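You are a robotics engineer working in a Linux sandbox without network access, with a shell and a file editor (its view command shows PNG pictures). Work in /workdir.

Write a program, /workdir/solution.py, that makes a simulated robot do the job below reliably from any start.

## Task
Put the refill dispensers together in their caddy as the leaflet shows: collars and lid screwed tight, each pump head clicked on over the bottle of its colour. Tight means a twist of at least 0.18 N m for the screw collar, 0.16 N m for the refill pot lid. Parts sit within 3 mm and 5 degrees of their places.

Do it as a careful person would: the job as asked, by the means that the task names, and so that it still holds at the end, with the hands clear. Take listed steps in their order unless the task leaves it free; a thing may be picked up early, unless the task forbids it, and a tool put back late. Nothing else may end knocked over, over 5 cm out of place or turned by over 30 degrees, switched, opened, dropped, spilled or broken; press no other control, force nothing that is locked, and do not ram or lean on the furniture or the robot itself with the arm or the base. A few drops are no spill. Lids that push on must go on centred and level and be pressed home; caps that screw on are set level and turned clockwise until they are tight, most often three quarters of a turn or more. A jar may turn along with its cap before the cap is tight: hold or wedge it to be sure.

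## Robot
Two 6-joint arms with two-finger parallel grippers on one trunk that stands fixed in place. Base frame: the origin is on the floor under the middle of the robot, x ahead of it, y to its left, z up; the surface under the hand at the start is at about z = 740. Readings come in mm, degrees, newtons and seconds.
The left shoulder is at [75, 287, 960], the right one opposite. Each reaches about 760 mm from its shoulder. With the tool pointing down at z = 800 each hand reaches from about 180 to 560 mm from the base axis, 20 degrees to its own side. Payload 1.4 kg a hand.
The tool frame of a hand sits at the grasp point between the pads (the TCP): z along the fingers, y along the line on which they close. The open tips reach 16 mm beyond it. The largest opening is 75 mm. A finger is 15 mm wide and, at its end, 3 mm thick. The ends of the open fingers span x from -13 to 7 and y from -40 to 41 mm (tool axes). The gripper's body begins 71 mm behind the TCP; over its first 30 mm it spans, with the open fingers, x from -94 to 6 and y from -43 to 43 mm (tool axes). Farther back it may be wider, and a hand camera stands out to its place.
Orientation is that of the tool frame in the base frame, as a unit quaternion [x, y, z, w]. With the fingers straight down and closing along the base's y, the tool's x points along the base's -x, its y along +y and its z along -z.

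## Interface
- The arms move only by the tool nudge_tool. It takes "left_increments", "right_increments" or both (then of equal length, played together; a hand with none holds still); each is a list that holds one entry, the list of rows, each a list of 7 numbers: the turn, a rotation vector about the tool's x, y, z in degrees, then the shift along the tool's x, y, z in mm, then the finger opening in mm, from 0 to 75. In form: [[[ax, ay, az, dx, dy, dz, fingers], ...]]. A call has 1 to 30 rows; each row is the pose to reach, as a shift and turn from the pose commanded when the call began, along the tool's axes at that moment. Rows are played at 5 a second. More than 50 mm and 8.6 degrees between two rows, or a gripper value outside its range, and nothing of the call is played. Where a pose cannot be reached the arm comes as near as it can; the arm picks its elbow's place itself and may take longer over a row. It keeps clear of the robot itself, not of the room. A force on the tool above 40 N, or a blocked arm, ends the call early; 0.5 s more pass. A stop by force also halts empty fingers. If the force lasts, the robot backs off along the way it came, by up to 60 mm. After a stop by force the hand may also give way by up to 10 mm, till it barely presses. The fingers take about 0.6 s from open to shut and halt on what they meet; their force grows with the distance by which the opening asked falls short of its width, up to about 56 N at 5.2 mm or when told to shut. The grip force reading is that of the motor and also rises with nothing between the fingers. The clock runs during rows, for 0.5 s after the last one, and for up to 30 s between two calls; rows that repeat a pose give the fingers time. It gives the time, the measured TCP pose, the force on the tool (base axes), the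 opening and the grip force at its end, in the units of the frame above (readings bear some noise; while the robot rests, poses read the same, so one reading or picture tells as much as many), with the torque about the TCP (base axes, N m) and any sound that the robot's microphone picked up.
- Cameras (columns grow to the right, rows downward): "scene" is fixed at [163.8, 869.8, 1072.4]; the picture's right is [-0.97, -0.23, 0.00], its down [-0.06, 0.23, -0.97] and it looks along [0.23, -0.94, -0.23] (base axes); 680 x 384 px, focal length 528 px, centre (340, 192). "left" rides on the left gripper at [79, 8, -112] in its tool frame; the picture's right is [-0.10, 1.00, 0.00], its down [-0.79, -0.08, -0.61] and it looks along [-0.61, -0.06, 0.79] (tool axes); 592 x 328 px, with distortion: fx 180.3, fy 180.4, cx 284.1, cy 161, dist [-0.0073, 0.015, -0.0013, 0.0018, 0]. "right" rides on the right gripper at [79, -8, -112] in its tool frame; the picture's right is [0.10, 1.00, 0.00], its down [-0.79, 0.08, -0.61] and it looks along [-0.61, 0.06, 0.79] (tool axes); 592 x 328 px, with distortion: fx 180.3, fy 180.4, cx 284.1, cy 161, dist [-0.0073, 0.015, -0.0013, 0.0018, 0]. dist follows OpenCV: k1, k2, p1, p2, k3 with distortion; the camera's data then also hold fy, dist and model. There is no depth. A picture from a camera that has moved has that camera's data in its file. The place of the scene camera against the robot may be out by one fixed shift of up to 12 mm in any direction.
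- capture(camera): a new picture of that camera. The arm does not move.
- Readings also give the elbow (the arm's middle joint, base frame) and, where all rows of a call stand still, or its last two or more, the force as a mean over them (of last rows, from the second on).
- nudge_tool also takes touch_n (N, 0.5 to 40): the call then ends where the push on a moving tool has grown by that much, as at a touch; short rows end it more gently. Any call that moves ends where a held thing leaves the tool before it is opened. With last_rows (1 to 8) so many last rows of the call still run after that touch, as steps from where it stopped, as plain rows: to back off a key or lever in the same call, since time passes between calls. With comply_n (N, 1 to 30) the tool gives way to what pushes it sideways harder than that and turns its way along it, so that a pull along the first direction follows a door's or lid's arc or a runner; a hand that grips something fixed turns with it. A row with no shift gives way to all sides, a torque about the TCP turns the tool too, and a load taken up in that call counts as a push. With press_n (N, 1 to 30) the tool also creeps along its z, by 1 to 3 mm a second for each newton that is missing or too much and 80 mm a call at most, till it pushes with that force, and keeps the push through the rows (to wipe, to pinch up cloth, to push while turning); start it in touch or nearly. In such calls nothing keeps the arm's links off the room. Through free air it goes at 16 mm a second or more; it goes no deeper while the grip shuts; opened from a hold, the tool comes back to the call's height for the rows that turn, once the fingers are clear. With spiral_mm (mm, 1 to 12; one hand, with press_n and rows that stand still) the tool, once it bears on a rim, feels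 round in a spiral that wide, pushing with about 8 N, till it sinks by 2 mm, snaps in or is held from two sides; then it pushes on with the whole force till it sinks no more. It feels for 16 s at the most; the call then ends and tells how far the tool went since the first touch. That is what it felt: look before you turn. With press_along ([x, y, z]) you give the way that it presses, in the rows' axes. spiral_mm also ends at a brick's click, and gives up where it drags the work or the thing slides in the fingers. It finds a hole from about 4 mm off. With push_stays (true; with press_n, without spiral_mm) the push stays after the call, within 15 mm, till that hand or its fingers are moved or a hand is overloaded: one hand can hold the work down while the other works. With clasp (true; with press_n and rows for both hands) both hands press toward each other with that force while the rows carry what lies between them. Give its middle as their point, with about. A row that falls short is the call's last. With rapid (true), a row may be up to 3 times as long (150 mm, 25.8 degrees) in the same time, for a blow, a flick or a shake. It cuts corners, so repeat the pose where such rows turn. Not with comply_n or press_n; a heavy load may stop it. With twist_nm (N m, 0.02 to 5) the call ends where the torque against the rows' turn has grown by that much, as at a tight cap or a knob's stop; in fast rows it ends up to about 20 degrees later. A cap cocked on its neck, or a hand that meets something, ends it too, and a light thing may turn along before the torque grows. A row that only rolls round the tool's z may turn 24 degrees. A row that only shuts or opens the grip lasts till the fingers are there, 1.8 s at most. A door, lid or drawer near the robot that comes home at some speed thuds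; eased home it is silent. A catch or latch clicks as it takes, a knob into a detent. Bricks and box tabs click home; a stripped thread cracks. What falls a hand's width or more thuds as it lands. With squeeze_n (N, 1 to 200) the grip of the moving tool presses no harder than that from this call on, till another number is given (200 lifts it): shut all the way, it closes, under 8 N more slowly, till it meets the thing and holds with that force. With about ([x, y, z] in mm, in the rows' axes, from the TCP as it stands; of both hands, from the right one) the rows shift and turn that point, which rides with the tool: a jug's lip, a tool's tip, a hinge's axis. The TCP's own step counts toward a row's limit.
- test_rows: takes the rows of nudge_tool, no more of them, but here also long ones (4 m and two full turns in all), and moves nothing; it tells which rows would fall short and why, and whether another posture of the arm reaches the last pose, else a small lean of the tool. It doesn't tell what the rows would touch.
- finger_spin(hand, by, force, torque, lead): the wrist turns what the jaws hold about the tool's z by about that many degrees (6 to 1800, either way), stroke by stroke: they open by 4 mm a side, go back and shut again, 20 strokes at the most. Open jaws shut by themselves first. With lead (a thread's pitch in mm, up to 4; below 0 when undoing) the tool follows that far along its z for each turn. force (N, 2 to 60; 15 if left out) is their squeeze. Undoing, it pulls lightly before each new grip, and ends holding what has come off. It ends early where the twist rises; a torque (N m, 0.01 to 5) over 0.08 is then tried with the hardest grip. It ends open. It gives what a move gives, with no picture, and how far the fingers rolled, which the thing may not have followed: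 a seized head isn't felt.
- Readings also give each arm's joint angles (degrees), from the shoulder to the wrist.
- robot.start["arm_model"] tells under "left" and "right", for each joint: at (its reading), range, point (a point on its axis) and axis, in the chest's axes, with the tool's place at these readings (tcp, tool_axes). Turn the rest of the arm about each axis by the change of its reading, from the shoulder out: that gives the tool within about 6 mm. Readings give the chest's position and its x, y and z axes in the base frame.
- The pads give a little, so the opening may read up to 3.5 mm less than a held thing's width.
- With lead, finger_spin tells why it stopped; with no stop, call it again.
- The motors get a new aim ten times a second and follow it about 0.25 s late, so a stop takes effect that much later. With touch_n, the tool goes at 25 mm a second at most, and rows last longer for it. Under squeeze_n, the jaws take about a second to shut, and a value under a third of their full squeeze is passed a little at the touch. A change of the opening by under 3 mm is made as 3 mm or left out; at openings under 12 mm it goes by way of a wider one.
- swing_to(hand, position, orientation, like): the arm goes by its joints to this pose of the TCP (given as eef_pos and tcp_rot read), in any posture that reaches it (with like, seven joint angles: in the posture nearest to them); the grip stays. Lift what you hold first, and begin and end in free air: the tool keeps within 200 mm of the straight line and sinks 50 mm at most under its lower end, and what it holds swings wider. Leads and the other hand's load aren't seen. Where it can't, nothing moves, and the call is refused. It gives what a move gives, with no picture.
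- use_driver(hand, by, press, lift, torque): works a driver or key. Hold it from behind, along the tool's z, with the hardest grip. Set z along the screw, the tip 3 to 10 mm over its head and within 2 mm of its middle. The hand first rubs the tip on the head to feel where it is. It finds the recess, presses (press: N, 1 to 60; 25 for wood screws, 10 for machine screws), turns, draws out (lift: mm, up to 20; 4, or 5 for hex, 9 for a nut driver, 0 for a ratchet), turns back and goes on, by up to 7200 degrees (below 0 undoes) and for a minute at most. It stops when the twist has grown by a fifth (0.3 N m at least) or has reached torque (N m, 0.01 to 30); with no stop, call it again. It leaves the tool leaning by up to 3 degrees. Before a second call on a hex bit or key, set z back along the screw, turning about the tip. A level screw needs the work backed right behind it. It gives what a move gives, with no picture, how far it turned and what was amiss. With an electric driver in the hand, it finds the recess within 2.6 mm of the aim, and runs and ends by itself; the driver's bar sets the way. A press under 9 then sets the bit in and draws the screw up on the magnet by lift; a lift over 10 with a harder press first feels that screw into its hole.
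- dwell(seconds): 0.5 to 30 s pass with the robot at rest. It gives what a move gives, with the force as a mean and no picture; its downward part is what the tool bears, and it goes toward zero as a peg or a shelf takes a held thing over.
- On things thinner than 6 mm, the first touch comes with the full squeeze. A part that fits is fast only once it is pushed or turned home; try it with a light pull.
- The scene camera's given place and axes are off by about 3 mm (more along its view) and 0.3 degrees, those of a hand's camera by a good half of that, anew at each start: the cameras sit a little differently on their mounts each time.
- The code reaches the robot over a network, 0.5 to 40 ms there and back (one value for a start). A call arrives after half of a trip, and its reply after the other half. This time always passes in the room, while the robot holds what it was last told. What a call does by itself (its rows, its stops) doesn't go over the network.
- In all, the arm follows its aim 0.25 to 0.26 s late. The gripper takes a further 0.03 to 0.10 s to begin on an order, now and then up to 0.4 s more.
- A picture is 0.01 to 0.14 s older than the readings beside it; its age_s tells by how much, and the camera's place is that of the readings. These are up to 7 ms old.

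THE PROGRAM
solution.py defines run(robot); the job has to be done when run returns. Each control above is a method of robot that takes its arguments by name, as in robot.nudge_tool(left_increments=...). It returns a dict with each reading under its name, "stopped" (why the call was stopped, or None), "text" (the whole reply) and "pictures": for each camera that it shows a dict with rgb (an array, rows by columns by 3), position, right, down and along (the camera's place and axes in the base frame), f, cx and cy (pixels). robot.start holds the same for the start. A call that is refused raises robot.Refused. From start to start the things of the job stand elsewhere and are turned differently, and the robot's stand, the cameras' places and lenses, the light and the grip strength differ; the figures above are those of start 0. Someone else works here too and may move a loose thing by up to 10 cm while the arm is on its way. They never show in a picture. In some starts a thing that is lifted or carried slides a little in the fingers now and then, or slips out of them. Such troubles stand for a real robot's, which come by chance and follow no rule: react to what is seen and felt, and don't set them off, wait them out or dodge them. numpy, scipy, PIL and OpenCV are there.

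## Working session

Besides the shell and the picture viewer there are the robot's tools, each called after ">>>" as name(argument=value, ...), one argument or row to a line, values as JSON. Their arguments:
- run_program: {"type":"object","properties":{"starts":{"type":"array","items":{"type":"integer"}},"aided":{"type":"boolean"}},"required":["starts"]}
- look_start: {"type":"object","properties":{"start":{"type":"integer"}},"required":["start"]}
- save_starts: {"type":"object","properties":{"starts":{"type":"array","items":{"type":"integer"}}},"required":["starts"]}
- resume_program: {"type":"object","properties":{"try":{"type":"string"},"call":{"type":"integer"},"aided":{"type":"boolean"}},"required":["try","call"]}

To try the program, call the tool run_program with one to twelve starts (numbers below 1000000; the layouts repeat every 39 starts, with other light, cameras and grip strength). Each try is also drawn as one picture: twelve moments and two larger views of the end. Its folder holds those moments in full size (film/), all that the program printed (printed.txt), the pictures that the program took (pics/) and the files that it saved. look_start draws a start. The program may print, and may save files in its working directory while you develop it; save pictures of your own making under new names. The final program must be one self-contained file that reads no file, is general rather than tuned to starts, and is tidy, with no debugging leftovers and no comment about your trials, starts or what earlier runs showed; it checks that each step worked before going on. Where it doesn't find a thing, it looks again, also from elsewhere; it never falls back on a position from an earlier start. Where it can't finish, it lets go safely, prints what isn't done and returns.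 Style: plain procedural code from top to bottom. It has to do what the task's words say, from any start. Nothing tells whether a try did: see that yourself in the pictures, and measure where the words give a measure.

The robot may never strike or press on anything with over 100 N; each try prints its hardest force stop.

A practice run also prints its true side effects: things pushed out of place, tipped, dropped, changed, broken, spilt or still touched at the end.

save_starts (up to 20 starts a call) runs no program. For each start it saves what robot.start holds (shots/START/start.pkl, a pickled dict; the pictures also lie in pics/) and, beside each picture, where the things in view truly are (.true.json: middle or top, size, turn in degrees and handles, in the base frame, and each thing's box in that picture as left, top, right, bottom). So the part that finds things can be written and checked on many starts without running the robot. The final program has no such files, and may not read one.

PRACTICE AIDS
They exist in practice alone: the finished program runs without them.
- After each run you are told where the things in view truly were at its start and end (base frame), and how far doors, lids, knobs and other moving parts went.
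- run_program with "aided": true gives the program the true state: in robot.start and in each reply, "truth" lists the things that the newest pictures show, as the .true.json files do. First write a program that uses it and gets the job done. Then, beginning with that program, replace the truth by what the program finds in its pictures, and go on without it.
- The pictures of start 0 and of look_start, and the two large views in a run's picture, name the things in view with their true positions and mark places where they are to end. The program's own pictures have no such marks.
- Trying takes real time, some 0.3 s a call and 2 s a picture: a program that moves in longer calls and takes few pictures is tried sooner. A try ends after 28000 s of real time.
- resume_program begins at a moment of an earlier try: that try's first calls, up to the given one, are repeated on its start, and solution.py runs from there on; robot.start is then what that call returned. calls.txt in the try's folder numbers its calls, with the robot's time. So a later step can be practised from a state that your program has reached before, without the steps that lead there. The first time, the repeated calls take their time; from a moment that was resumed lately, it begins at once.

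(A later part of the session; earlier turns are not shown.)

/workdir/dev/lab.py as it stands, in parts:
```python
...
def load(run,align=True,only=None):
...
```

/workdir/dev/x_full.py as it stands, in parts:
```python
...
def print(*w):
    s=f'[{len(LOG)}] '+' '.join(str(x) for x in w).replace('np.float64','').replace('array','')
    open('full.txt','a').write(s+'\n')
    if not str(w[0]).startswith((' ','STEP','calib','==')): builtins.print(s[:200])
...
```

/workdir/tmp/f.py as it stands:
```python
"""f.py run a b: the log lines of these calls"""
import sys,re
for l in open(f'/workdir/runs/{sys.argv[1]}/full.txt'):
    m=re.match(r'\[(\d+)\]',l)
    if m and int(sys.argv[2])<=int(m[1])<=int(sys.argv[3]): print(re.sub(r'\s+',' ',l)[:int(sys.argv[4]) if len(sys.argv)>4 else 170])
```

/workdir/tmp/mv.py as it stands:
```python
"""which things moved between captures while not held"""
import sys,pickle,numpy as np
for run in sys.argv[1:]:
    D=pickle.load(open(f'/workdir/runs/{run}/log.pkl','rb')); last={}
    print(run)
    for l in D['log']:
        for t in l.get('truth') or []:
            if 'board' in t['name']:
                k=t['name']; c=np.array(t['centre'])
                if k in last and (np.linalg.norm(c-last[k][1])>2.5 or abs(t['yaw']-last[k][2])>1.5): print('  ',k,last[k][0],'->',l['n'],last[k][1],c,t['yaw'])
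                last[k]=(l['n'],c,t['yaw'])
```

```bash
cd /workdir; python3 tmp/mv.py $(ls runs | grep ^037); python3 tmp/f.py 037_start18 95 350 200 | grep -v 'refit\|== check' | cut -c1-210 | head -120
```

```text
037_start104
037_start108
037_start11
037_start12
037_start13
037_start18
   bottle board 105 -> 106 [456. 238. 745.] [426. 243. 745.] -101.0
037_start45
037_start62
037_start67
037_start72
037_start93
037_start94
[97] find pot gold [] 
[97] find pot gold [(0.88, 0.86, [589.0, 164.0], 90), (0.88, 0.85, [589.0, 164.0], 90), (0.46, 0.79, [574.0, 142.0], 0), (0.41, 0.79, [575.0, 142.0], 0), (0.39, 0.79, [573.0, 143.0], 0)] 
[101] find pot gold [(0.83, 0.84, [590.0, 164.0], 90), (0.34, 0.74, [577.0, 141.0], 0), (0.44, 0.84, [578.0, 164.0], 90), (0.32, 0.74, [578.0, 141.0], 0), (0.31, 0.74, [578.0, 140.0], 0)] 
[101] plan pot gold [581.12 137.38 760. ] 90 -18 0 6 [] 
[101] drag 3.1698454975361354 left [[ -0.22 0.69 0.69 605.63] 
[111] find pot gold [(0.67, 0.79, [530.0, 144.0], 90), (0.51, 0.79, [528.0, 145.0], 90), (0.49, 0.77, [517.0, 91.0], 90), (0.39, 0.77, [522.0, 90.0], 90), (0.42, 0.72, [516.0, 121.0], 180)] 
[111] find pot gold [(0.67, 0.79, [530.0, 144.0], 90), (0.51, 0.79, [528.0, 145.0], 90), (0.49, 0.77, [517.0, 91.0], 90), (0.39, 0.77, [522.0, 90.0], 90), (0.42, 0.72, [516.0, 121.0], 180)] 
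[115] find pot gold [(0.68, 0.82, [529.0, 147.0], 90), (0.69, 0.8, [529.0, 146.0], 90), (0.35, 0.73, [519.0, 123.0], 0), (0.35, 0.73, [520.0, 124.0], 0), (0.46, 0.8, [526.0, 146.0], 90)] 
[115] plan pot gold [522.81 119.31 760. ] 90 -12 10 6 [((15.8), 'right', (90, (-45.0), 0), (270, (-37.5), 0), ([ 420., -105., 740.]), 0)] 
[123] shut 39.1 [0.7 0.48 1.07 0.24 0.44 0.17] 
[125] load pot 62 0.88 0.011 [ 0.01 0. 0.03 -0.06 -0.05 -0.01] 39.1 
[128] load pot 63 0.93 0.007 [ 0.09 0.09 0.01 -0.03 0. 0. ] 39.1 
[134] find pot gold [(0.85, 0.85, [418.0, -111.0], 0), (0.82, 0.85, [419.0, -111.0], 0), (0.82, 0.85, [418.0, -111.0], 0), (0.8, 0.85, [419.0, -111.0], 0), (0.66, 0.85, [419.0, -111.0], 0)] 
[134] plan pot gold [ 418.5 -111.03 768. ] 0 -3 33 6 [((4.6), 'right', (0, (0.0), 0), (270, (0.0), 0), ([346.68, 79.85, 748.03]), 0)] 
[144] shut 39.1 [-0.45 0.64 -0.87 0.03 0.06 -0.35] 
[146] load pot 88 0.9 0.003 [-0.02 0.01 0. -0.01 0.04 -0.05] 39.1 
[150] load pot 88 0.9 0.004 [-0.05 0.14 -0.02 0.08 0.05 0. ] 39.1 
[152] load pot 88 0.97 0.004 [-0.04 -0.02 0. 0.03 0.05 0.01] 39.1 
[157] hover [ 1.65 2.32 28.1 0.37 -0.3 0.03] 
[158] touch [-0.42 -1.54 12.99 -0.32 -0. -0.08] 
[159] wiggle [-0.31 -2.36 9.06 -0.79 0.22 0.03] 
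[160] down [-0.07 -1.69 -0.1 -0.19 -0.17 0.05] 
[164] seat True [-0.12 0.09 0.02 0.12 0.15 0.12] 
[164] STEP the green bottle into its pocket 
[167] find bottle green [(0.86, 0.9, [436.0, 213.0], 0), (0.5, 0.9, [436.0, 212.0], 0), (0.5, 0.9, [436.0, 212.0], 0), (0.35, 0.76, [397.0, 226.0], 90), (0.23, 0.76, [392.0, 205.0], 90)] 
[167] plan bottle green [435.97 212.76 795. ] 0 121 21 19 [((0.5), 'left', (180, (7.5), 0), (270, (7.5), 0), ([ 313.6 , -102.92, 747.72]), 0)] 
[174] shut 39.1 [ 0.96 1.55 0.32 -0.06 -0.01 -0.92] 
[176] load bottle 106 0.89 0.006 [-0.28 -0.08 -0.01 -0.08 0.27 -0.09] 39.1 
[180] load bottle 106 0.93 0.005 [ 0.07 -0.04 0.01 0.01 -0.06 -0.17] 39.1 
[183] load bottle 106 0.87 0.005 [-0.13 0.06 -0.03 0.06 0.08 -0.11] 39.1 
[184] hover [-0.35 0.02 25.41 -0.03 -0.05 -0.11] 
[185] touch [-0.96 1.16 14.81 0.4 0.25 -0.1 ] 
[186] wiggle [-1.22 1.8 7.72 0.73 0.44 0.04] 
[187] down [-0.91 1.55 0.07 0.12 0.03 0.02] 
[191] seat True [-0.17 -0.21 -0.45 -0.11 0.34 -0.35] 
[191] STEP the blue bottle into its pocket 
[193] find bottle blue [(0.69, 0.9, [501.0, 285.0], 0), (0.65, 0.9, [501.0, 285.0], 0), (0.61, 0.9, [503.0, 284.0], 0), (0.61, 0.9, [502.0, 284.0], 0), (0.47, 0.9, [503.0, 285.0], 0)] 
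[193] plan bottle blue [501.32 285.38 795. ] 0 109 28 20 [((2.3), 'left', (270, (15.0), 0), (180, (15.0), 0), ([324.65, -41.71, 747.49]), 0)] 
[201] shut 39.2 [-0.58 1.16 -0.57 0.09 -0.02 -0.45] 
[203] load bottle 100 0.91 0.006 [-0.14 -0.08 -0.04 -0.09 0.08 -0. ] 39.2 
[207] load bottle 100 0.9 0.006 [-0. 0.06 0.02 0.07 0. 0. ] 39.2 
[211] load bottle 100 0.9 0.006 [ 0.03 0.02 0.01 0.02 -0.03 -0.02] 39.2 
[218] hover [ 1.04 -1.12 25.86 -0.21 -0.13 0.03] 
[219] touch [-0.41 1.65 18. 0.32 0.13 0.06] 
[220] wiggle [-0.27 2.21 12.28 0.76 0.36 0.01] 
[221] down [-0.27 2.46 0.37 0.41 0.09 -0. ] 
[225] seat True [-0.03 0.1 0.09 0.06 0.03 -0.35] 
[225] STEP the pink bottle into its pocket 
[227] find bottle pink [(0.56, 0.84, [594.0, 285.0], 0), (0.51, 0.84, [594.0, 284.0], 0), (0.48, 0.84, [595.0, 284.0], 0), (0.36, 0.74, [659.0, 262.0], 90), (0.32, 0.74, [666.0, 279.0], 90)] 
[227] plan bottle pink [594.02 284.64 787. ] 0 127 10 23 [((3.3), 'left', (270, (22.5), 0), (180, (22.5), 0), ([335.26, 19.02, 748.1 ]), 0)] 
[235] shut 39.4 [ 3.76 1.47 0.46 0.4 -0.1 0.84] 
[237] load bottle 108 0.88 0.039 [-0.48 0.82 -2.63 0.45 0.18 -0.53] 39.4 
[242] load bottle 108 0.91 0.037 [ 0.08 -0.01 -0.01 -0.05 -0.17 -0.23] 39.4 
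[246] load bottle 108 0.91 0.037 [-0.04 0.11 -0.01 0.05 -0.01 -0.14] 39.4 
[250] hover [ 0.18 0.25 24.89 0.07 -0.06 -0.13] 
[251] touch [-2.16 2.66 18.76 0.47 0.34 -0.09] 
[252] wiggle [-1.95 3.19 18.83 0.71 0.34 -0.12] 
[253] wiggle [-1.9 3.19 18.77 0.88 0.5 -0.17] 
[257] load bottle 108 0.93 0.037 [-0.13 -0.02 0.03 -0.03 0.05 -0.07] 39.4 
[261] load bottle 108 0.92 0.036 [-0.03 0.11 -0. 0.06 -0. -0.07] 39.4 
[264] hover [-0.07 -0.14 24.73 -0.11 -0.09 0.05] 
[265] touch [-2.4 2.86 18.25 0.57 0.44 -0.1 ] 
[266] wiggle [-2.6 3.04 18.05 0.81 0.7 -0.09] 
[267] down [-2.8 3.1 17.79 0.05 -0.05 -0.03] 
[271] load bottle 108 0.92 0.036 [-0.13 -0.03 0.03 -0.04 0.1 -0.02] 39.4 
[274] load bottle 108 0.91 0.035 [-0.02 0.11 -0.01 0.06 0.01 -0.02] 39.4 
[279] hover [ 0.33 -0.12 25.7 -0. 0.11 0.21] 
[280] touch [-2.27 3.16 18.78 0.54 0.49 0.16] 
[281] wiggle [-1.97 3.95 18.57 0.95 0.64 0.1 ] 
[282] wiggle [-1.57 4.08 18.47 1.14 0.52 0.06] 
[283] down [-1.78 3.57 17.89 0.14 -0.31 -0.04] 
[287] load bottle 108 0.92 0.036 [-0.15 -0.05 0.06 -0.03 0.1 0.01] 39.4 
[290] load bottle 108 0.92 0.035 [-0.04 0.12 -0. 0.07 0.02 -0.01] 39.4 
[297] hover [ 0.48 -0.39 24.34 -0.17 -0.1 0.01] 
[298] touch [-2.84 3.71 18.91 0.46 0.33 0.06] 
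[299] wiggle [-2.27 4.38 18.49 0.89 0.48 0.11] 
[300] down [-2.09 4.4 17.91 0.28 -0.22 -0.07] 
[304] load bottle 108 0.91 0.036 [-0.06 -0.03 0.03 -0.03 0.03 0.02] 39.4 
[309] load bottle 108 0.92 0.035 [-0.02 0.11 -0. 0.06 0.01 0.02] 39.4 
[311] hover [-0.38 -0.2 24.78 -0.09 -0.05 -0.14] 
[312] touch [-2.59 1.98 18.85 0.37 0.44 -0.12] 
[313] wiggle [-2.16 2.66 18.71 0.73 0.54 -0.09] 
[314] wiggle [-1.65 3.04 18.63 0.89 0.47 -0.02] 
[318] load bottle 108 0.92 0.035 [-0.07 -0. 0.04 -0.01 0.04 0.05] 39.2 
[321] load bottle 108 0.9 0.035 [ 0.02 0.12 -0. 0.07 -0.01 0.03] 39.2 
[325] hover [-0.28 0.15 25.3 0.04 0.07 0.01] 
[326] touch [-2.79 2.83 18.29 0.46 0.46 0.04] 
[327] wiggle [-2.9 2.85 18.1 0.61 0.61 0.03] 
[328] down [-2.83 2.76 17.93 -0.04 -0.05 0.05] 
[332] load bottle 108 0.92 0.035 [-0.06 -0. 0.04 -0. 0.04 0.03] 39.2 
[338] load bottle 108 0.91 0.033 [ 0.02 0.1 -0.01 0.05 -0.02 0.03] 39.2 
[340] hover [-0.09 -0.23 25.55 -0.08 -0.08 -0.02] 
[341] touch [-2.61 2.8 18.71 0.51 0.4 -0.05] 
[342] wiggle [-2.16 3.31 18.61 0.83 0.51 0.08] 
[343] wiggle [-1.73 4.07 18.5 1.14 0.54 0.2 ] 
[345] the pink bottle into its pocket: it does not go in 
[349] load bottle 108 0.75 0.034 [-0.1 -0.1 0.05 -0.08 0.09 0.07] 39.2 
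```

View /workdir/runs/037_start18/film.png

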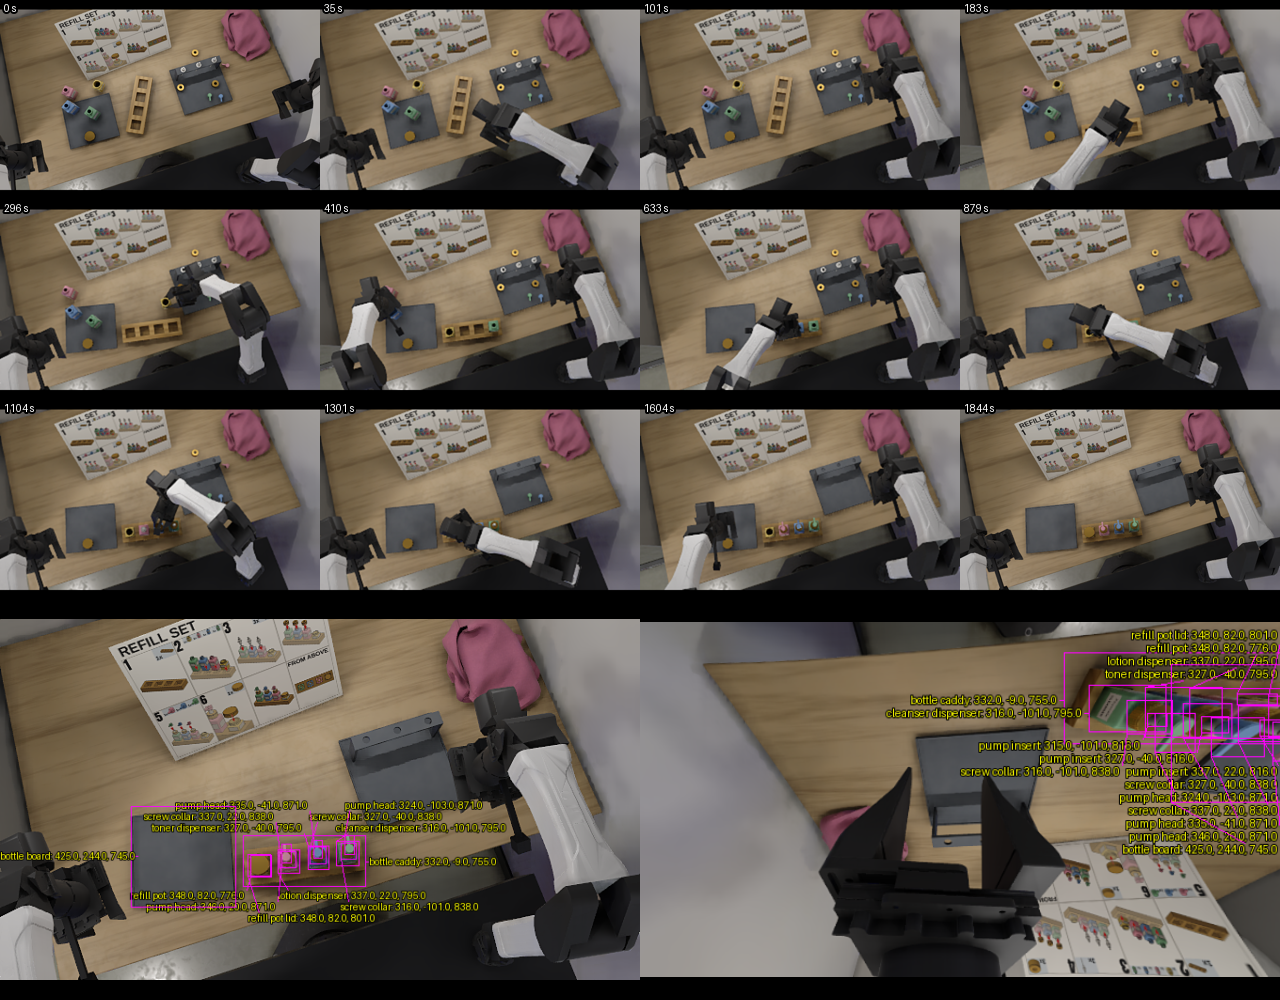

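```bash
cd /workdir; export OMP_NUM_THREADS=1 OPENBLAS_NUM_THREADS=1; cat src/55_finding.py; python3 - <<'E'
import pickle,numpy as np
D=pickle.load(open('runs/037_start18/log.pkl','rb')); last=None
for l in D['log'][:140]:
    for t in l.get('truth') or []:
        if t['name']=='refill pot':
            k=(t['centre'],t['tilt'],t['yaw'])
            if k!=last: print(l['n'],l['call'],k)
            last=k
E
```

```text
# ---------------------------------------------------------------- finding things

CELL = 3.0
XS, YS = np.arange(130, 740, CELL), np.arange(-690, 690, CELL)
NUMBERS = itertools.count()
LYING = rot_x(90)
# The ways in which a kind of thing can rest, as turns from upright.
RESTS = {"bottle": [np.eye(3), LYING], "pot": [np.eye(3), LYING, rot_x(180)],
         "lid": [np.eye(3), rot_x(180)], "collar": [np.eye(3), LYING, rot_x(180)],
         "head": [np.eye(3), rot_x(180), LYING @ rot_z(76.5), LYING @ rot_z(-76.5)], "insert": [rot_x(83.5)],
         "caddy": [np.eye(3)]}
UPRIGHT = {"bottle": 0.15, "pot": 0.2, "lid": 0.08, "collar": 0.08, "head": 0.04, "insert": 0.0}  # how much likelier that is


def new_thing(kind, T=None, colour=None):
    thing = SimpleNamespace(number=next(NUMBERS), kind=kind, T=T, colour=colour, held=None, match=1.0, seat=None, failed=[])
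    S.things.append(thing)
    return thing


def things_of(*kinds):
    return [thing for thing in S.things if thing.kind in kinds and thing.T is not None]


@functools.lru_cache(None)
def hulls(kind):
    """The corners of each convex piece of a thing."""
    return [np.array([high[0] * heading(a) + z * UP for a in range(0, 360, 30) for z in (low[2], high[2])] if is_round
                     else list(itertools.product(*zip(low, high)))) for is_round, low, high in SOLIDS[kind]]


def silhouette(view, kind, T, corner=(0, 0), size=None):
    """The pixels that a thing at pose T covers, in the whole picture or in a window of it."""
    mask = np.zeros(size or view.free.shape, np.uint8)
    for points in hulls(kind):
        points = apply(T, points)
        if ((points - view.camera[:3, 3]) @ view.camera[:3, 2]).min() > 5:
            pixels = np.clip(project(view.lens, view.camera, points) - corner, -2000, 2000)
            cv2.fillConvexPoly(mask, cv2.convexHull(np.round(8 * pixels).astype(np.int32)), 1, shift=3)
    return mask


def unexplained(view, thing):
    """The part of a picture in which neither the gripper nor another known thing shows."""
    covered = sum(silhouette(view, other.kind, other.T) for other in things_of("rack", *RESTS) if other is not thing)
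    return (view.free > 0) & (cv2.dilate(covered, np.ones((3, 3), np.uint8)) == 0)


def share_maps(views, names, z, masks=None):
    """For each colour and each cell of a level plane, the share of the views that show the colour there."""
    grid = np.stack(np.broadcast_arrays(XS[:, None], YS[None, :], float(z)), -1)
    total = np.zeros(grid.shape[:2] + (len(names) + 1,))
    for view, mask in zip(views, masks or [view.free > 0 for view in views]):
        layers = np.dstack([mask & colours(view)[name] for name in names] + [mask]).astype(np.float32)
        ray = view.camera[:3, 3] - grid
        steepness = np.maximum(ray[..., 2], 0) / np.linalg.norm(ray, axis=2)
        total += sample(layers, project(view.lens, view.camera, grid)) * (steepness ** 3 * (steepness > 0.25))[..., None]
    return np.moveaxis(total[..., :-1] / (total[..., -1:] + 0.01), -1, 0).astype(np.float32)


def best_patch(layers, yaws, allowed):
    """The level pose at which rectangles, each (map, x from, x to, y from, y to, weight), hold the most."""
    best, reach = (-np.inf, None), 80
    offsets = np.stack(np.meshgrid(*[CELL * np.arange(-reach, reach + 1)] * 2, indexing="ij"), -1)
    for yaw in yaws:
        x, y = np.moveaxis(offsets @ rot_z(yaw)[:2, :2], -1, 0)
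        score = 0
        for image, x0, x1, y0, y1, weight in layers:
            inside = np.clip(np.minimum.reduce([x - x0, x1 - x, y - y0, y1 - y]) / CELL + 0.5, 0, 1)
            score = score + cv2.filter2D(image, -1, (weight * inside).astype(np.float32), borderType=cv2.BORDER_CONSTANT)
        i, j = np.unravel_index(np.where(allowed, score, -np.inf).argmax(), score.shape)
        if score[i, j] > best[0]:
            best = score[i, j], pose([XS[i], YS[j], TABLE], rot_z(yaw))
    return best[1]


def find_furniture(views):
    """Finds the boards, the rack, the leaflet, the walls, the cloth and the table's front edge."""
    wood, grey, white = share_maps(views, ("wood", "grey", "white"), TABLE + 4)
    x, y = np.meshgrid(XS, YS, indexing="ij")
    new_thing("shelf", np.eye(4))
    for kind, side in (("tray", y > 0), ("board", y < 0)):
        a, b = extent(kind)[1][:2]
        layers = [(grey - wood, -a, a, -b, b, 1), (wood, -a - 20, a + 20, -b - 20, b + 20, 1), (wood, -a, a, -b, b, -1)]
        board = new_thing(kind, best_patch(layers, range(-120, -59, 2), side))
        board.T = fit_edges(board, board.T, views, [4, 4, 0.1, 0.01, 0.01, 2], (4, 3, 2, 2)).T
    new_thing("rack", board.T @ pose([0, RACK_Y, BOARD_TOP]))
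    layers = [(white - wood, -210, 210, 0, 25, 1), (wood - white, -235, 235, -25, 0, 1),
              (wood - white, -250, -215, 0, 25, 1), (wood - white, 215, 250, 0, 25, 1)]
    new_thing("leaflet", best_patch(layers, range(-110, -69, 2), x > 450))
    pink = share_maps(views, ("pink",), TABLE + 25)[0]
    cloth = cv2.erode((pink > 0.7).astype(np.uint8), cv2.getStructuringElement(cv2.MORPH_ELLIPSE, (21, 21)))
    rim = cloth > cv2.erode(cloth, np.ones((3, 3), np.uint8))
    for place in np.c_[x[rim], y[rim]]:
        if all(np.linalg.norm(place - other.T[:2, 3]) > 35 for other in things_of("cloth")):
            new_thing("cloth", pose([*place, TABLE]))
    middle = (XS > board.T[0, 3] - 150) & (XS < board.T[0, 3] + 100)
    walled = ((grey + white)[middle] > 0.5).mean(0) > 0.6
    for turn, side, near in ((0, 1, things_of("tray")[0]), (180, -1, board)):
        beyond = side * YS[walled & (side * (YS - near.T[1, 3]) > 150)]
        new_thing("wall", pose([400, side * (beyond.min(initial=700) - 8), TABLE], rot_z(turn)))
    front = XS[(wood[:, np.abs(YS) < 300] > 0.7).mean(1) > 0.6].min()
    patches = cv2.connectedComponents((pink > 0.5).astype(np.uint8))[1]
    S.table = (x > front) & ~np.isin(patches, patches[cloth > 0])


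def ground_at(points, margin=0.0):
    """The height of the table or a board under points, or that of a board's rim where it is within the margin."""
    inside = np.max([(extent(board.kind)[1][:2] - np.abs(apply(inverse(board.T), points)[..., :2])).min(-1)
                     for board in things_of("tray", "board")], 0)
    return TABLE + np.where(np.abs(inside - 2) < margin, BOARD_RIM, BOARD_TOP * (inside > 0))


def middle_of(kind):
    return UP * extent(kind)[0][2]


def centre(thing):
    return apply(thing.T, middle_of(thing.kind))


def resting(kind, R, place):
    """The pose of a thing, turned by R, that rests with its middle over a place."""
    lowest = (np.vstack(hulls(kind)) @ R[2]).min()
    return pose([*(place[:2] - R[:2] @ middle_of(kind)), ground_at([*place[:2], TABLE]) - lowest], R)


def likeness(thing, T, windows):
    """How well a thing at pose T matches a patch of its colour in the windows, from 0 to 1; each may be a little off."""
    both = either = 0.0
    for w in windows:
        shape = silhouette(w.view, thing.kind, T, w.corner, w.open.shape)
        inside, around = (cv2.matchTemplate(w.padded, mask.astype(np.float32), cv2.TM_CCORR)
                          for mask in (shape, cv2.dilate(shape, w.margin) - shape))
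        shown = np.count_nonzero(shape & w.open)
        best = (w.discount * inside / (shown + around + 1)).argmax()
        both += w.weight * min(inside.flat[best], shown) * w.discount.flat[best]
        either += w.weight * (shown + around.flat[best])
    return both / max(either, 1e-9)


def windows_round(thing, point, views, masks):
    """The best few views of a point, each cut down to what lies near it."""
    windows, radius = [], np.linalg.norm(np.vstack(hulls(thing.kind)) - middle_of(thing.kind), axis=1).max() + 7
    cross = np.vstack([np.eye(3), -np.eye(3)])
    for view, mask in zip(views, masks):
        ray = point - view.camera[:3, 3]
        distance, squareness = np.linalg.norm(ray), unit(ray) @ view.camera[:3, 2] * -unit(ray)[2]
        around = project(view.lens, view.camera, point + radius * cross @ view.camera[:3, :3].T)
        low, high = np.clip([around.min(0), around.max(0) + 1], 0, mask.shape[::-1]).astype(int)
        core = sample(mask.astype(np.float32), project(view.lens, view.camera, point + 0.35 * radius * cross)).mean()
        if core > 0.6 and squareness > 0.25 and (high - low).min() > 4:
            cut = np.s_[low[1]:high[1], low[0]:high[0]]
            colour = (colours(view)[thing.colour] & mask)[cut].astype(np.uint8)
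            gap = int((3600 if thing.kind in JARS else 400) / distance) // 2 * 2 + 1
            colour = cv2.morphologyEx(np.pad(colour, gap), cv2.MORPH_CLOSE, np.ones((gap, gap), np.uint8))[gap:-gap, gap:-gap] & mask[cut]
            shifts = np.arange(-3, 4) * distance / view.lens["f"]
            windows.append(SimpleNamespace(view=view, corner=low, open=mask[cut], padded=np.pad(colour, 3).astype(np.float32),
                                           margin=np.ones((int(1000 / distance) * 2 + 3,) * 2, np.uint8), rank=distance / (core ** 2 * squareness),
                                           discount=1 - 0.004 * np.add.outer(shifts ** 2, shifts ** 2),
                                           weight=(core * squareness) ** 2 / np.prod(np.ptp(around, axis=0)) / distance))
    return sorted(windows, key=lambda w: w.rank)[:4]


def climb(thing, R, place, windows):
    """Shifts and turns a resting thing for as long as it covers its colour better."""
    x = np.array([place[0], place[1], 0.0])
    best = likeness(thing, resting(thing.kind, R, x), windows)
    for size in (5, 2.5, 1.2):
        for step in size * np.vstack([np.diag([1, 1, 3]), np.diag([-1, -1, -3])]):
            for _ in range(4):
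                score = likeness(thing, resting(thing.kind, rot_z((x + step)[2]) @ R, x + step), windows)
                if score <= best:
                    break
                x, best = x + step, score
    return best, resting(thing.kind, rot_z(x[2]) @ R, x)


def spots_for(thing, views, masks):
    """The places where the views show a patch of the thing's colour and about its size."""
    size, points = min(extent(thing.kind)[1][0], 16) / CELL, []
    taken = [other for other in things_of("leaflet", "wall", "cloth", *RESTS) if other is not thing]
    for z in TABLE + np.array({"bottle": (70, 25), "pot": (50, 25)}.get(thing.kind, (13,))):
        share = share_maps(views, (thing.colour,), z, masks)[0]
        score = cv2.GaussianBlur(share, (0, 0), 0.6 * size) - cv2.GaussianBlur(share, (0, 0), 2.5 * size)
        peaks = np.argwhere(S.table & (score > 0.08) & (score == cv2.dilate(score, np.ones((11, 11), np.uint8))))
        spots = [np.array([XS[i], YS[j], TABLE + 4 + middle_of(thing.kind)[2]]) for i, j in sorted(peaks, key=lambda p: -score[tuple(p)])]
        points += [spot for spot in spots if all(gap_to(other, np.r_[spot, 0][None]) > 3 for other in taken)
                   and all(np.linalg.norm(spot - point) > 8 for point in points)][:5]
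    return points


def edge_match(thing, T, views):
    """The pose near T that the views bear out by their edges, each on its own, and how well they do."""
    others = [other for other in things_of("rack", *RESTS) if other is not thing]
    fits = [fit_edges(thing, T, [view], [3, 3, 0.3, 0.1, 0.1, 8], (4, 3, 2, 2), others, SWELL[thing.kind]) for view in views]
    step = np.median([difference(fit.T, T) for fit in fits], 0) * [1, 1, 0, 0, 0, 1]
    return sum(fit.match * fit.count for fit in fits) / (sum(fit.count for fit in fits) + 5), moved(T, step)


def shows_socket(T, views):
    """Whether the upper end of a head that stands at pose T has the dark hole in it."""
    top, circle = apply(T, middle_of("head")) + 9 * UP, np.array([heading(angle) for angle in range(0, 360, 30)])
    lights = [[sample(view.image, project(view.lens, view.camera, top + radius * circle)).sum(1) for radius in (1.5, 6)] for view in views]
    return np.median([np.percentile(inner, 25) / (np.median(outer) + 1) for inner, outer in lights]) < 0.55


def find(thing, views, near=None):
    """Looks for a thing that rests on the table or a board, and notes its pose; tells whether it is there."""
    masks, found, checked = [unexplained(view, thing) for view in views], [], []
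    for point in spots_for(thing, views, masks):
        windows = windows_round(thing, point, views, masks)
        for rest in RESTS[thing.kind] if windows and (near is None or np.linalg.norm((point - near)[:2]) < 25) else ():
            turns = sorted((rot_z(yaw) @ rest for yaw in range(0, 360, 20)),
                           key=lambda R: -likeness(thing, resting(thing.kind, R, point), windows))
            found.append((*climb(thing, turns[0], point, windows), windows))
    for score, T, windows in sorted(found, key=lambda item: -item[0])[:5]:
        for yaw in (0, -25, 25) if thing.kind in JARS else (0,):
            best_views = [w.view for w in windows[:3]]
            match, fitted = edge_match(thing, turned(T, apply(T, middle_of(thing.kind)), yaw * UP), best_views)
            if thing.kind != "head" or abs(T[2, 2]) < 0.9 or shows_socket(fitted, best_views) == (T[2, 2] < 0):
                checked.append((score + match + UPRIGHT[thing.kind] * (T[2, 2] > 0.9), score, match, fitted))
    checked.sort(key=lambda item: -item[0])
    note("  find", thing.kind, thing.colour, [(round(float(m), 2), round(float(s), 2), T[:2, 3].round().tolist(), round(tilt_of(T))) for t, s, m, T in checked[:5]])
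    if not checked or checked[0][0] < 1.1 or checked[0][2] < 0.42:
        return False
    thing.score, _, _, thing.T = checked[0]
    thing.seat = None
    return True
1 nudge_tool ([594.0, 161.0, 768.0], 0, -125.0)
92 nudge_tool ([582.0, 139.0, 760.0], 90, 86.0)
106 nudge_tool ([523.0, 121.0, 761.0], 90, -11.0)
107 nudge_tool ([524.0, 120.0, 760.0], 90, 79.0)
122 nudge_tool ([524.0, 120.0, 761.0], 90, -1.0)
124 nudge_tool ([521.0, 117.0, 774.0], 89, -101.0)
126 nudge_tool ([444.0, -58.0, 838.0], 28, 117.0)
127 nudge_tool ([422.0, -103.0, 795.0], 8, 91.0)
129 nudge_tool ([423.0, -102.0, 773.0], 8, 91.0)
130 nudge_tool ([423.0, -103.0, 770.0], 8, 91.0)
131 nudge_tool ([421.0, -108.0, 768.0], 0, 87.0)
```

```bash
cd /workdir; cat src/20_shapes.py | head -120; cat tmp/t3.py
```

```text
# ---------------------------------------------------------------- shapes

def box(x, y, z0, z1, cx=0.0, cy=0.0):
    return False, np.array([cx - x, cy - y, z0], float), np.array([cx + x, cy + y, z1], float)


def drum(radius, z0, z1):
    return True, np.array([-radius, -radius, z0], float), np.array([radius, radius, z1], float)


JARS = ("bottle", "pot")
POCKETS = (-93.0, -31.0, 31.0, 93.0)
POCKET_HALF = 20.55
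POCKET_FLOOR = 8.0
CADDY_TOP = 30.0
BOARD_TOP = 8.0
BOARD_RIM = 11.0
RACK_Y = 65.0
RACK_HOLES = (-70.0, 0.0, 70.0)

# Each thing's origin is the middle of its foot. The caddy's logo and a head's nozzle face -y.
SOLIDS = {
    "caddy": [box(128, 38, 0, CADDY_TOP)],
    "bottle": [box(20, 20, 0, 80), drum(11.2, 80, 94)],
    "pot": [box(20, 20, 0, 45), drum(18, 45, 56)],
    "lid": [drum(21.7, 0, 16)],
    "collar": [drum(15, 0, 17)],
    "head": [drum(9, 0, 18), box(3, 9, 11.5, 16, cy=-17)],
    "insert": [drum(2, 0, 62), drum(6.5, 62, 80), drum(11.2, 80, 82.3), drum(6, 82.3, 97), drum(3, 97, 108.8)],
    "tray": [box(110, 100, 0, 8)],
    "board": [box(115, 110, 0, 8)],
    "rack": [box(100, 15, 84, 90), box(3, 15, 0, 84, cx=-97), box(3, 15, 0, 84, cx=97)],
    "leaflet": [box(212, 100, low, low + 60, cy=100 + 0.35 * low) for low in range(0, 300, 60)],
    "wall": [box(600, 50, 0, 600, cy=50)],
    "cloth": [drum(30, 0, 60)],
    "shelf": [box(172, 440, 810, 897)],
}


@functools.lru_cache(None)
def extent(kind):
    """The middle and half size of the box round a kind of thing."""
    low, high = (pick([solid[i] for solid in SOLIDS[kind]], 0) for pick, i in ((np.min, 1), (np.max, 2)))
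    return (low + high) / 2, (high - low) / 2


def edge_rows(points, along, first, second, radius, crease):
    """Edge samples: core point, direction, the two faces' normals, rounding, and whether the fold shows."""
    count = len(points)
    columns = [np.broadcast_to(v, (count, 3)) for v in (points, along, first, second)]
    return np.c_[np.hstack(columns), np.full(count, radius), np.full(count, crease)]


def spaced(a, b, gap):
    a, b = np.array(a, float), np.array(b, float)
    count = max(int(np.linalg.norm(b - a) / gap), 2)
    return a + np.linspace(0.1, 0.9, count)[:, None] * (b - a), unit(b - a)


def ring(radius, z, gap, face=1, wall=1, rounding=0.0, crease=True):
    """A round rim between a face that looks up or down and a wall that looks out or in."""
    out = np.array([heading(a) for a in np.linspace(0, 360, int(2 * np.pi * radius / gap), endpoint=False)])
    core = (radius - wall * rounding) * out + (z - face * rounding) * UP
    return edge_rows(core, np.cross(UP, out), face * UP, wall * out, rounding, crease)


def flanks(radius, z0, z1, gap):
    points, along = spaced((0, 0, z0), (0, 0, z1), gap)
    return np.vstack([edge_rows(points, along, 0.0, 0.0, side * radius, False) for side in (-1, 1)])


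def frame(x, y, z, gap, cx=0.0, cy=0.0, face=1, wall=1, rounding=0.0, crease=True):
    """A square rim, as ring gives a round one."""
    rows = []
    for turn, reach, half in ((0, x, y), (90, y, x), (180, x, y), (270, y, x)):
        out, across = heading(turn), heading(turn + 90) * (half - rounding)
        middle = [cx, cy, z - face * rounding] + out * (reach - wall * rounding)
        rows.append(edge_rows(*spaced(middle - across, middle + across, gap), face * UP, wall * out, rounding, crease))
    return np.vstack(rows)


def posts(x, y, z0, z1, gap, rounding=0.0):
    """The four upright edges of a box."""
    rows = []
    for first, second in itertools.product(map(heading, (0, 180)), map(heading, (90, 270))):
        corner = (x - rounding) * first + (y - rounding) * second
        rows.append(edge_rows(*spaced(corner + UP * z0, corner + UP * z1, gap), first, second, rounding, False))
    return np.vstack(rows)


def jar(shoulder_z, top, neck, mouth, label, foot=1.8, rounding=5):
    rows = [frame(20, 20, shoulder_z, 4, rounding=rounding, crease=False),
            frame(20, 20, foot, 3, face=-1, rounding=rounding, crease=False), posts(20, 20, foot, shoulder_z, 4, rounding),
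            ring(neck, top, 3, crease=False), ring(mouth, top, 2.5, wall=-1), flanks(neck, shoulder_z + 1, top - 1, 3)]
    half, low, high = label
    for turn in range(0, 360, 90):
        out, across = heading(turn), heading(turn + 90)
        corners = [20 * out + a * across + z * UP for a, z in ((-half, low), (half, low), (half, high), (-half, high))]
        rows += [edge_rows(*spaced(corners[i - 1], corners[i], 3.5), out, out, 0.0, True) for i in range(4)]
    return np.vstack(rows)


def cap(radius, top, rounding, bore, gap):
    return np.vstack([ring(radius, top, gap, rounding=rounding, crease=False), flanks(radius, 1, top - 1, gap),
                      ring(radius, 0, gap, face=-1, crease=False), ring(bore, 0, 0.6 * gap, face=-1, wall=-1)])


EDGES = {
    "caddy": np.vstack([frame(POCKET_HALF, POCKET_HALF, CADDY_TOP, 6, cx, wall=-1) for cx in POCKETS]
                       + [frame(128, 38, CADDY_TOP, 9)]),
    "tray": frame(110, 100, BOARD_TOP, 12, crease=False),
    "board": frame(115, 110, BOARD_TOP, 12, crease=False),
    "rack": np.vstack([frame(100, 15, 90, 5), posts(100, 15, 8, 86, 8)]),
    "bottle": jar(79, 94, 11.1, 7.7, (15.45, 40.1, 62.1)),
    "pot": jar(45.3, 56, 17.8, 14.25, (15.5, 24.5, 41)),
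    "lid": cap(21.7, 16, 0.5, 18.7, 3),
    "collar": np.vstack([cap(15, 17, 0.3, 12, 2.5), ring(6.25, 17, 1.5, wall=-1)]),
    "head": np.vstack([cap(9, 18, 2.5, 3.2, 1.8), frame(3, 8.5, 11.5, 1.6, cy=-17.5, face=-1, crease=False),
                       frame(3, 8.5, 16, 1.6, cy=-17.5, crease=False)]),
    "insert": np.vstack([flanks(2, 0, 58, 7), flanks(6.5, 62, 80, 3), flanks(5.9, 82, 97, 2.5), flanks(2.9, 97, 108.8, 2.5),
exec(open('/workdir/dev/lab.py').read()); exec(open('/workdir/dev/world.py').read())
run=sys.argv[1]; ns=[int(n) for n in sys.argv[2].split(',')]; kind=sys.argv[3]; col=sys.argv[4] if len(sys.argv)>4 else None
D,V=load(run,False,ns); it=[]
for i,v in enumerate(V):
    nxt=[l for l in D['log'] if l['call']=='capture' and l['n']>v.n]; nxt=nxt[0]['things'] if nxt else v.things
    T=tool_at(v.hand,v.q); t=min((t for t in v.things if t[1]==kind and col in(None,t[2]) and t[3] is not None),key=lambda t:np.linalg.norm(t[3][:3,3]-T[:3,3]))
    P=t[3] if t[4] is None else T@t[4]; c=apply(P,extent(kind)[0]); half=40; k=4.5
    z=zoom(v,c,half,k); it.append((z,None,False,f'{v.n}')); z=z.copy(); u=np.round(project(v.lens,v.camera,np.array([c]))[0])+.5
    for Q,colr in ((P,(255,0,0)),):
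        _,uv,_=visible_edges(v,SimpleNamespace(kind=kind),Q,[])
        for p in uv: cv2.circle(z,tuple(np.round((half-(p-u))*k-.5).astype(int)),1,colr,-1)
    it.append((z,None,False,''))
    print(v.n,c.round(1),round(bearing(P[:,0])),[(x['centre'],x['yaw'],x['tilt']) for x in v.truth if KINDS.get(x['name'],(0,))[0]==kind and np.linalg.norm(x['centre']-c)<50])
sheet(it,'/workdir/tmp/a.png',4,(360,360),.8)
```

```bash
cd /workdir; export OMP_NUM_THREADS=1 OPENBLAS_NUM_THREADS=1; python3 - <<'E'
import pickle,numpy as np
D=pickle.load(open('runs/037_start18/log.pkl','rb')); last=None
for l in D['log'][52:97]:
    tr={t['name']:t for t in l.get('truth') or []}
    f=lambda n:(tr[n]['centre'],tr[n]['tilt'],tr[n]['yaw']) if n in tr else None
    print(l['n'],l['call'][:7],l.get('left_eef_pos'),l.get('left_width'),l.get('right_eef_pos'),f('refill pot'),f('bottle caddy'))
E
python3 tmp/f.py 037_start18 55 96 200 | grep -v '== check' | cut -c1-210 | head -40
```

```text
53 capture None None None ([594.0, 161.0, 768.0], 0, -125.0) ([458.0, 9.0, 755.0], 0, -26.0)
54 nudge_t [310.8, 345.5, 965.9] 75.1 [456.4, -74.4, 923.9] ([594.0, 161.0, 768.0], 0, -125.0) ([458.0, 9.0, 755.0], 0, -26.0)
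55 capture None None None ([594.0, 161.0, 768.0], 0, -125.0) ([458.0, 9.0, 755.0], 0, -26.0)
56 nudge_t [310.8, 345.5, 966.1] 75.1 [408.5, -3.1, 916.1] ([594.0, 161.0, 768.0], 0, -125.0) ([458.0, 9.0, 755.0], 0, -26.0)
57 capture None None None ([594.0, 161.0, 768.0], 0, -125.0) ([458.0, 9.0, 755.0], 0, -26.0)
58 nudge_t [310.7, 345.5, 966.1] 75.1 [314.4, -339.6, 968.8] ([594.0, 161.0, 768.0], 0, -125.0) ([458.0, 9.0, 755.0], 0, -26.0)
59 nudge_t [427.6, 20.2, 886.0] 75.1 [314.1, -339.6, 969.0] ([594.0, 161.0, 768.0], 0, -125.0) ([458.0, 9.0, 755.0], 0, -26.0)
60 capture None None None ([594.0, 161.0, 768.0], 0, -125.0) ([458.0, 9.0, 755.0], 0, -26.0)
61 nudge_t [308.8, 344.3, 966.0] 75.1 [314.1, -339.6, 969.0] ([594.0, 161.0, 768.0], 0, -125.0) ([458.0, 9.0, 755.0], 0, -26.0)
62 nudge_t [308.6, 344.3, 966.0] 75.1 [437.3, 3.7, 828.1] ([594.0, 161.0, 768.0], 0, -125.0) ([458.0, 9.0, 755.0], 0, -26.0)
63 capture None None None ([594.0, 161.0, 768.0], 0, -125.0) ([458.0, 9.0, 755.0], 0, -26.0)
64 nudge_t [308.6, 344.3, 966.0] 75.1 [424.0, 0.7, 888.5] ([594.0, 161.0, 768.0], 0, -125.0) ([458.0, 9.0, 755.0], 0, -26.0)
65 capture None None None ([594.0, 161.0, 768.0], 0, -125.0) ([458.0, 9.0, 755.0], 0, -26.0)
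66 nudge_t [308.5, 344.4, 966.0] 75.1 [312.0, -339.2, 968.8] ([594.0, 161.0, 768.0], 0, -125.0) ([458.0, 9.0, 755.0], 0, -26.0)
67 nudge_t [458.4, 5.5, 816.7] 38.0 [311.9, -339.2, 968.8] ([594.0, 161.0, 768.0], 0, -125.0) ([458.0, 9.0, 755.0], 0, -26.0)
68 capture None None None ([594.0, 161.0, 768.0], 0, -125.0) ([458.0, 9.0, 755.0], 0, -26.0)
69 nudge_t [456.4, 3.4, 782.0] 38.0 [311.8, -339.3, 968.8] ([594.0, 161.0, 768.0], 0, -125.0) ([458.0, 9.0, 755.0], 0, -26.0)
70 capture None None None ([594.0, 161.0, 768.0], 0, -125.0) ([458.0, 9.0, 755.0], 0, -26.0)
71 nudge_t [456.9, 4.3, 770.1] 38.0 [311.8, -339.3, 968.8] ([594.0, 161.0, 768.0], 0, -125.0) ([458.0, 9.0, 755.0], 0, -26.0)
72 nudge_t [455.9, 4.8, 770.5] 20.5 [311.8, -339.3, 968.8] ([594.0, 161.0, 768.0], 0, -125.0) ([459.0, 9.0, 755.0], 0, -26.0)
73 capture None None None ([594.0, 161.0, 768.0], 0, -125.0) ([459.0, 9.0, 755.0], 0, -26.0)
74 nudge_t [450.7, 9.6, 777.3] 20.5 [311.7, -339.3, 968.8] ([594.0, 161.0, 768.0], 0, -125.0) ([454.0, 13.0, 761.0], 2, -26.0)
75 capture None None None ([594.0, 161.0, 768.0], 0, -125.0) ([454.0, 13.0, 761.0], 2, -26.0)
76 nudge_t [329.4, -13.4, 781.1] 20.5 [311.6, -339.3, 968.8] ([594.0, 161.0, 768.0], 0, -125.0) ([330.0, -7.0, 765.0], 2, 80.0)
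77 capture None None None ([594.0, 161.0, 768.0], 0, -125.0) ([330.0, -7.0, 765.0], 2, 80.0)
78 nudge_t [331.5, -15.6, 772.1] 20.5 [311.6, -339.3, 968.8] ([594.0, 161.0, 768.0], 0, -125.0) ([333.0, -9.0, 756.0], 1, 80.0)
79 nudge_t [331.7, -15.2, 771.3] 20.5 [311.6, -339.3, 968.8] ([594.0, 161.0, 768.0], 0, -125.0) ([333.0, -9.0, 756.0], 0, 80.0)
80 nudge_t [332.1, -14.7, 771.5] 32.6 [311.6, -339.3, 968.8] ([594.0, 161.0, 768.0], 0, -125.0) ([333.0, -9.0, 755.0], 0, 80.0)
81 nudge_t [331.2, -13.4, 826.7] 32.6 [311.5, -339.3, 968.8] ([594.0, 161.0, 768.0], 0, -125.0) ([333.0, -9.0, 755.0], 0, 80.0)
82 nudge_t [305.1, 4.8, 882.4] 75.1 [311.5, -339.3, 968.8] ([594.0, 161.0, 768.0], 0, -125.0) ([333.0, -9.0, 755.0], 0, 80.0)
83 capture None None None ([594.0, 161.0, 768.0], 0, -125.0) ([333.0, -9.0, 755.0], 0, 80.0)
84 nudge_t [592.6, 151.5, 898.0] 75.1 [311.3, -339.3, 969.0] ([594.0, 161.0, 768.0], 0, -125.0) ([333.0, -9.0, 755.0], 0, 80.0)
85 capture None None None ([594.0, 161.0, 768.0], 0, -125.0) ([333.0, -9.0, 755.0], 0, 80.0)
86 nudge_t [547.3, 130.9, 836.4] 0.0 [311.3, -339.2, 969.0] ([594.0, 161.0, 768.0], 0, -125.0) ([333.0, -9.0, 755.0], 0, 80.0)
87 nudge_t [547.6, 130.1, 816.0] 0.0 [311.3, -339.2, 969.0] ([594.0, 161.0, 768.0], 0, -125.0) ([333.0, -9.0, 755.0], 0, 80.0)
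88 nudge_t [610.6, 168.6, 814.3] 0.0 [311.2, -339.2, 969.0] ([594.0, 161.0, 768.0], 0, -125.0) ([333.0, -9.0, 755.0], 0, 80.0)
89 nudge_t [612.4, 170.2, 814.4] 0.0 [311.2, -339.2, 969.1] ([594.0, 161.0, 768.0], 0, -125.0) ([333.0, -9.0, 755.0], 0, 80.0)
90 nudge_t [612.9, 168.0, 813.8] 0.0 [311.2, -339.2, 969.1] ([594.0, 161.0, 768.0], 0, -125.0) ([333.0, -9.0, 755.0], 0, 80.0)
91 nudge_t [614.0, 170.8, 815.4] 0.0 [311.2, -339.2, 969.1] ([594.0, 161.0, 768.0], 0, -125.0) ([333.0, -9.0, 755.0], 0, 80.0)
92 nudge_t [543.6, 133.4, 799.5] 0.0 [311.2, -339.2, 969.1] ([582.0, 139.0, 760.0], 90, 86.0) ([333.0, -9.0, 755.0], 0, 80.0)
93 nudge_t [543.7, 133.5, 799.8] 0.0 [311.2, -339.2, 969.1] ([582.0, 139.0, 760.0], 90, 86.0) ([333.0, -9.0, 755.0], 0, 80.0)
94 nudge_t [546.5, 131.7, 812.6] 0.0 [311.2, -339.2, 969.1] ([582.0, 139.0, 760.0], 90, 86.0) ([333.0, -9.0, 755.0], 0, 80.0)
95 nudge_t [545.3, 132.8, 837.5] 0.0 [311.2, -339.2, 969.1] ([582.0, 139.0, 760.0], 90, 86.0) ([333.0, -9.0, 755.0], 0, 80.0)
96 nudge_t [510.9, 119.3, 871.3] 75.1 [311.2, -339.2, 969.1] ([582.0, 139.0, 760.0], 90, 86.0) ([333.0, -9.0, 755.0], 0, 80.0)
97 capture None None None ([582.0, 139.0, 760.0], 90, 86.0) ([333.0, -9.0, 755.0], 0, 80.0)
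[58] calibration ['l', 'l', 'l', 'r', 'r', 'l', 'l', 'r', 'r', 'r', 'l', 'l', 'l', 'l', 'l', 'l', 'r', 'r', 'r', 'r', 'r', 'r'] [0.43 0.77 0.65 1.06 0.52 0.46 0.77 0.78 0.96 0.87 0.75 0.65 0.49 1.02 0
[58] find bottle green [(0.84, 0.87, [473.0, 210.0], 0), (0.85, 0.85, [473.0, 209.0], 0), (0.78, 0.87, [473.0, 210.0], 0), (0.73, 0.85, [473.0, 210.0], 0), (0.69, 0.85, [473.0, 210.0], 0)] 
[58] find bottle blue [(0.83, 0.85, [525.0, 294.0], 0), (0.83, 0.84, [525.0, 294.0], 0), (0.59, 0.85, [525.0, 294.0], 0), (0.56, 0.84, [525.0, 294.0], 0), (0.56, 0.84, [525.0, 294.0], 0)] 
[58] find bottle pink [(0.85, 0.74, [594.0, 285.0], 0), (0.85, 0.74, [594.0, 285.0], 0), (0.8, 0.74, [595.0, 285.0], 0), (0.71, 0.74, [593.0, 285.0], 0), (0.63, 0.74, [595.0, 285.0], 0)] 
[58] find pot gold [(0.69, 0.86, [592.0, 159.0], 0), (0.66, 0.84, [593.0, 159.0], 0), (0.62, 0.86, [592.0, 159.0], 0), (0.61, 0.84, [593.0, 159.0], 0), (0.55, 0.86, [593.0, 159.0], 0)] 
[58] find lid gold [(0.81, 0.86, [388.0, 252.0], 0), (0.47, 0.86, [387.0, 253.0], 180), (0.4, 0.54, [622.0, -310.0], 0), (0.43, 0.54, [624.0, -309.0], 180), (0.35, 0.52, [484.0, -193.0], 0)] 
[58] find collar gold [(0.95, 0.83, [474.0, -193.0], 0), (0.89, 0.72, [616.0, -313.0], 0), (0.54, 0.77, [470.0, -200.0], 90), (0.57, 0.74, [436.0, -342.0], 90), (0.47, 0.83, [474.0, -191.0], 180)] 
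[58] find collar gold [(0.93, 0.72, [444.0, -348.0], 0), (0.89, 0.72, [616.0, -313.0], 0), (0.72, 0.72, [615.0, -312.0], 180), (0.57, 0.74, [436.0, -342.0], 90), (0.52, 0.72, [444.0, -348.0], 180)] 
[58] find collar gold [(0.89, 0.72, [616.0, -313.0], 0), (0.72, 0.72, [615.0, -312.0], 180), (0.54, 0.64, [600.0, -308.0], 90)] 
[58] find head green [(0.88, 0.86, [401.0, -305.0], 0), (0.7, 0.73, [408.0, -298.0], 90), (0.66, 0.75, [405.0, -314.0], 90)] 
[58] find head blue [(0.9, 0.56, [383.0, -351.0], 0), (0.65, 0.52, [384.0, -360.0], 90), (0.52, 0.52, [385.0, -343.0], 90)] 
[58] find head pink [(0.78, 0.64, [510.0, -434.0], 0), (0.68, 0.64, [502.0, -430.0], 90), (0.55, 0.65, [515.0, -441.0], 90)] 
[58] STEP the caddy to a handy place 
[60] refit caddy 149 0.98 -0.001 [-0.18 0.09 -0.07 -0.02 -0.05 -0.02] 
[63] refit caddy 168 0.93 0.0 [-0.49 -0.01 0.1 0.02 0.13 0.01] 
[63] lettering 1 10.159952 
[65] refit caddy 159 0.94 0.0 [ 0.52 0.17 0.05 -0.01 -0.02 0.02] 
[65] plan caddy None [455.92 6.74 755.08] 0 -26 14 13 [((2.5), 'left', (270, (7.5), 0), (270, (7.5), 0), ([330., -15., 740.]), 0)] 
[68] refit caddy 155 0.93 0.001 [-0.18 -0.6 0.12 -0.02 -0.07 -0.14] 
[68] refit caddy 155 0.93 0.001 [ 0.02 0.05 0.08 -0.01 -0.04 0.02] 
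[70] refit caddy 148 0.91 -0.001 [-0.33 0.63 -0.19 0.02 0.01 0.04] 
[70] refit caddy 302 0.89 0.002 [-0.01 -0.51 -0.32 -0.02 0.05 -0.04] 
[73] refit caddy 136 0.9 0.001 [ 1.54 -0.08 0.17 -0.02 -0.01 0.06] 
[73] shut 20.5 [ 0.7 1.45 1.33 -0.09 -0.06 0.04] 
[75] load caddy 136 0.89 0.001 [-0.03 0.01 0.04 -0.04 -0. 0.01] 20.5 
[77] load caddy 135 0.94 0.0 [ 0.04 0. 0.06 -0.01 0.06 0.01] 20.5 
[83] refit caddy 151 0.98 0.001 [ 0.48 3.27 0.08 -0.02 0.03 -0.03] 
[83] STEP the gold pot into its pocket 
[85] find pot gold [(0.68, 0.89, [592.0, 159.0], 0), (0.6, 0.89, [592.0, 159.0], 0), (0.54, 0.89, [592.0, 159.0], 0), (0.42, 0.87, [623.0, 147.0], 90), (0.42, 0.85, [590.0, 158.0], 180)] 
[85] plan pot gold [591.55 158.52 768. ] 0 62 0 6 [] 
[85] drag 3.9511047964455903 left [[ -0.5 0.61 0.61 609.9 ] 
```

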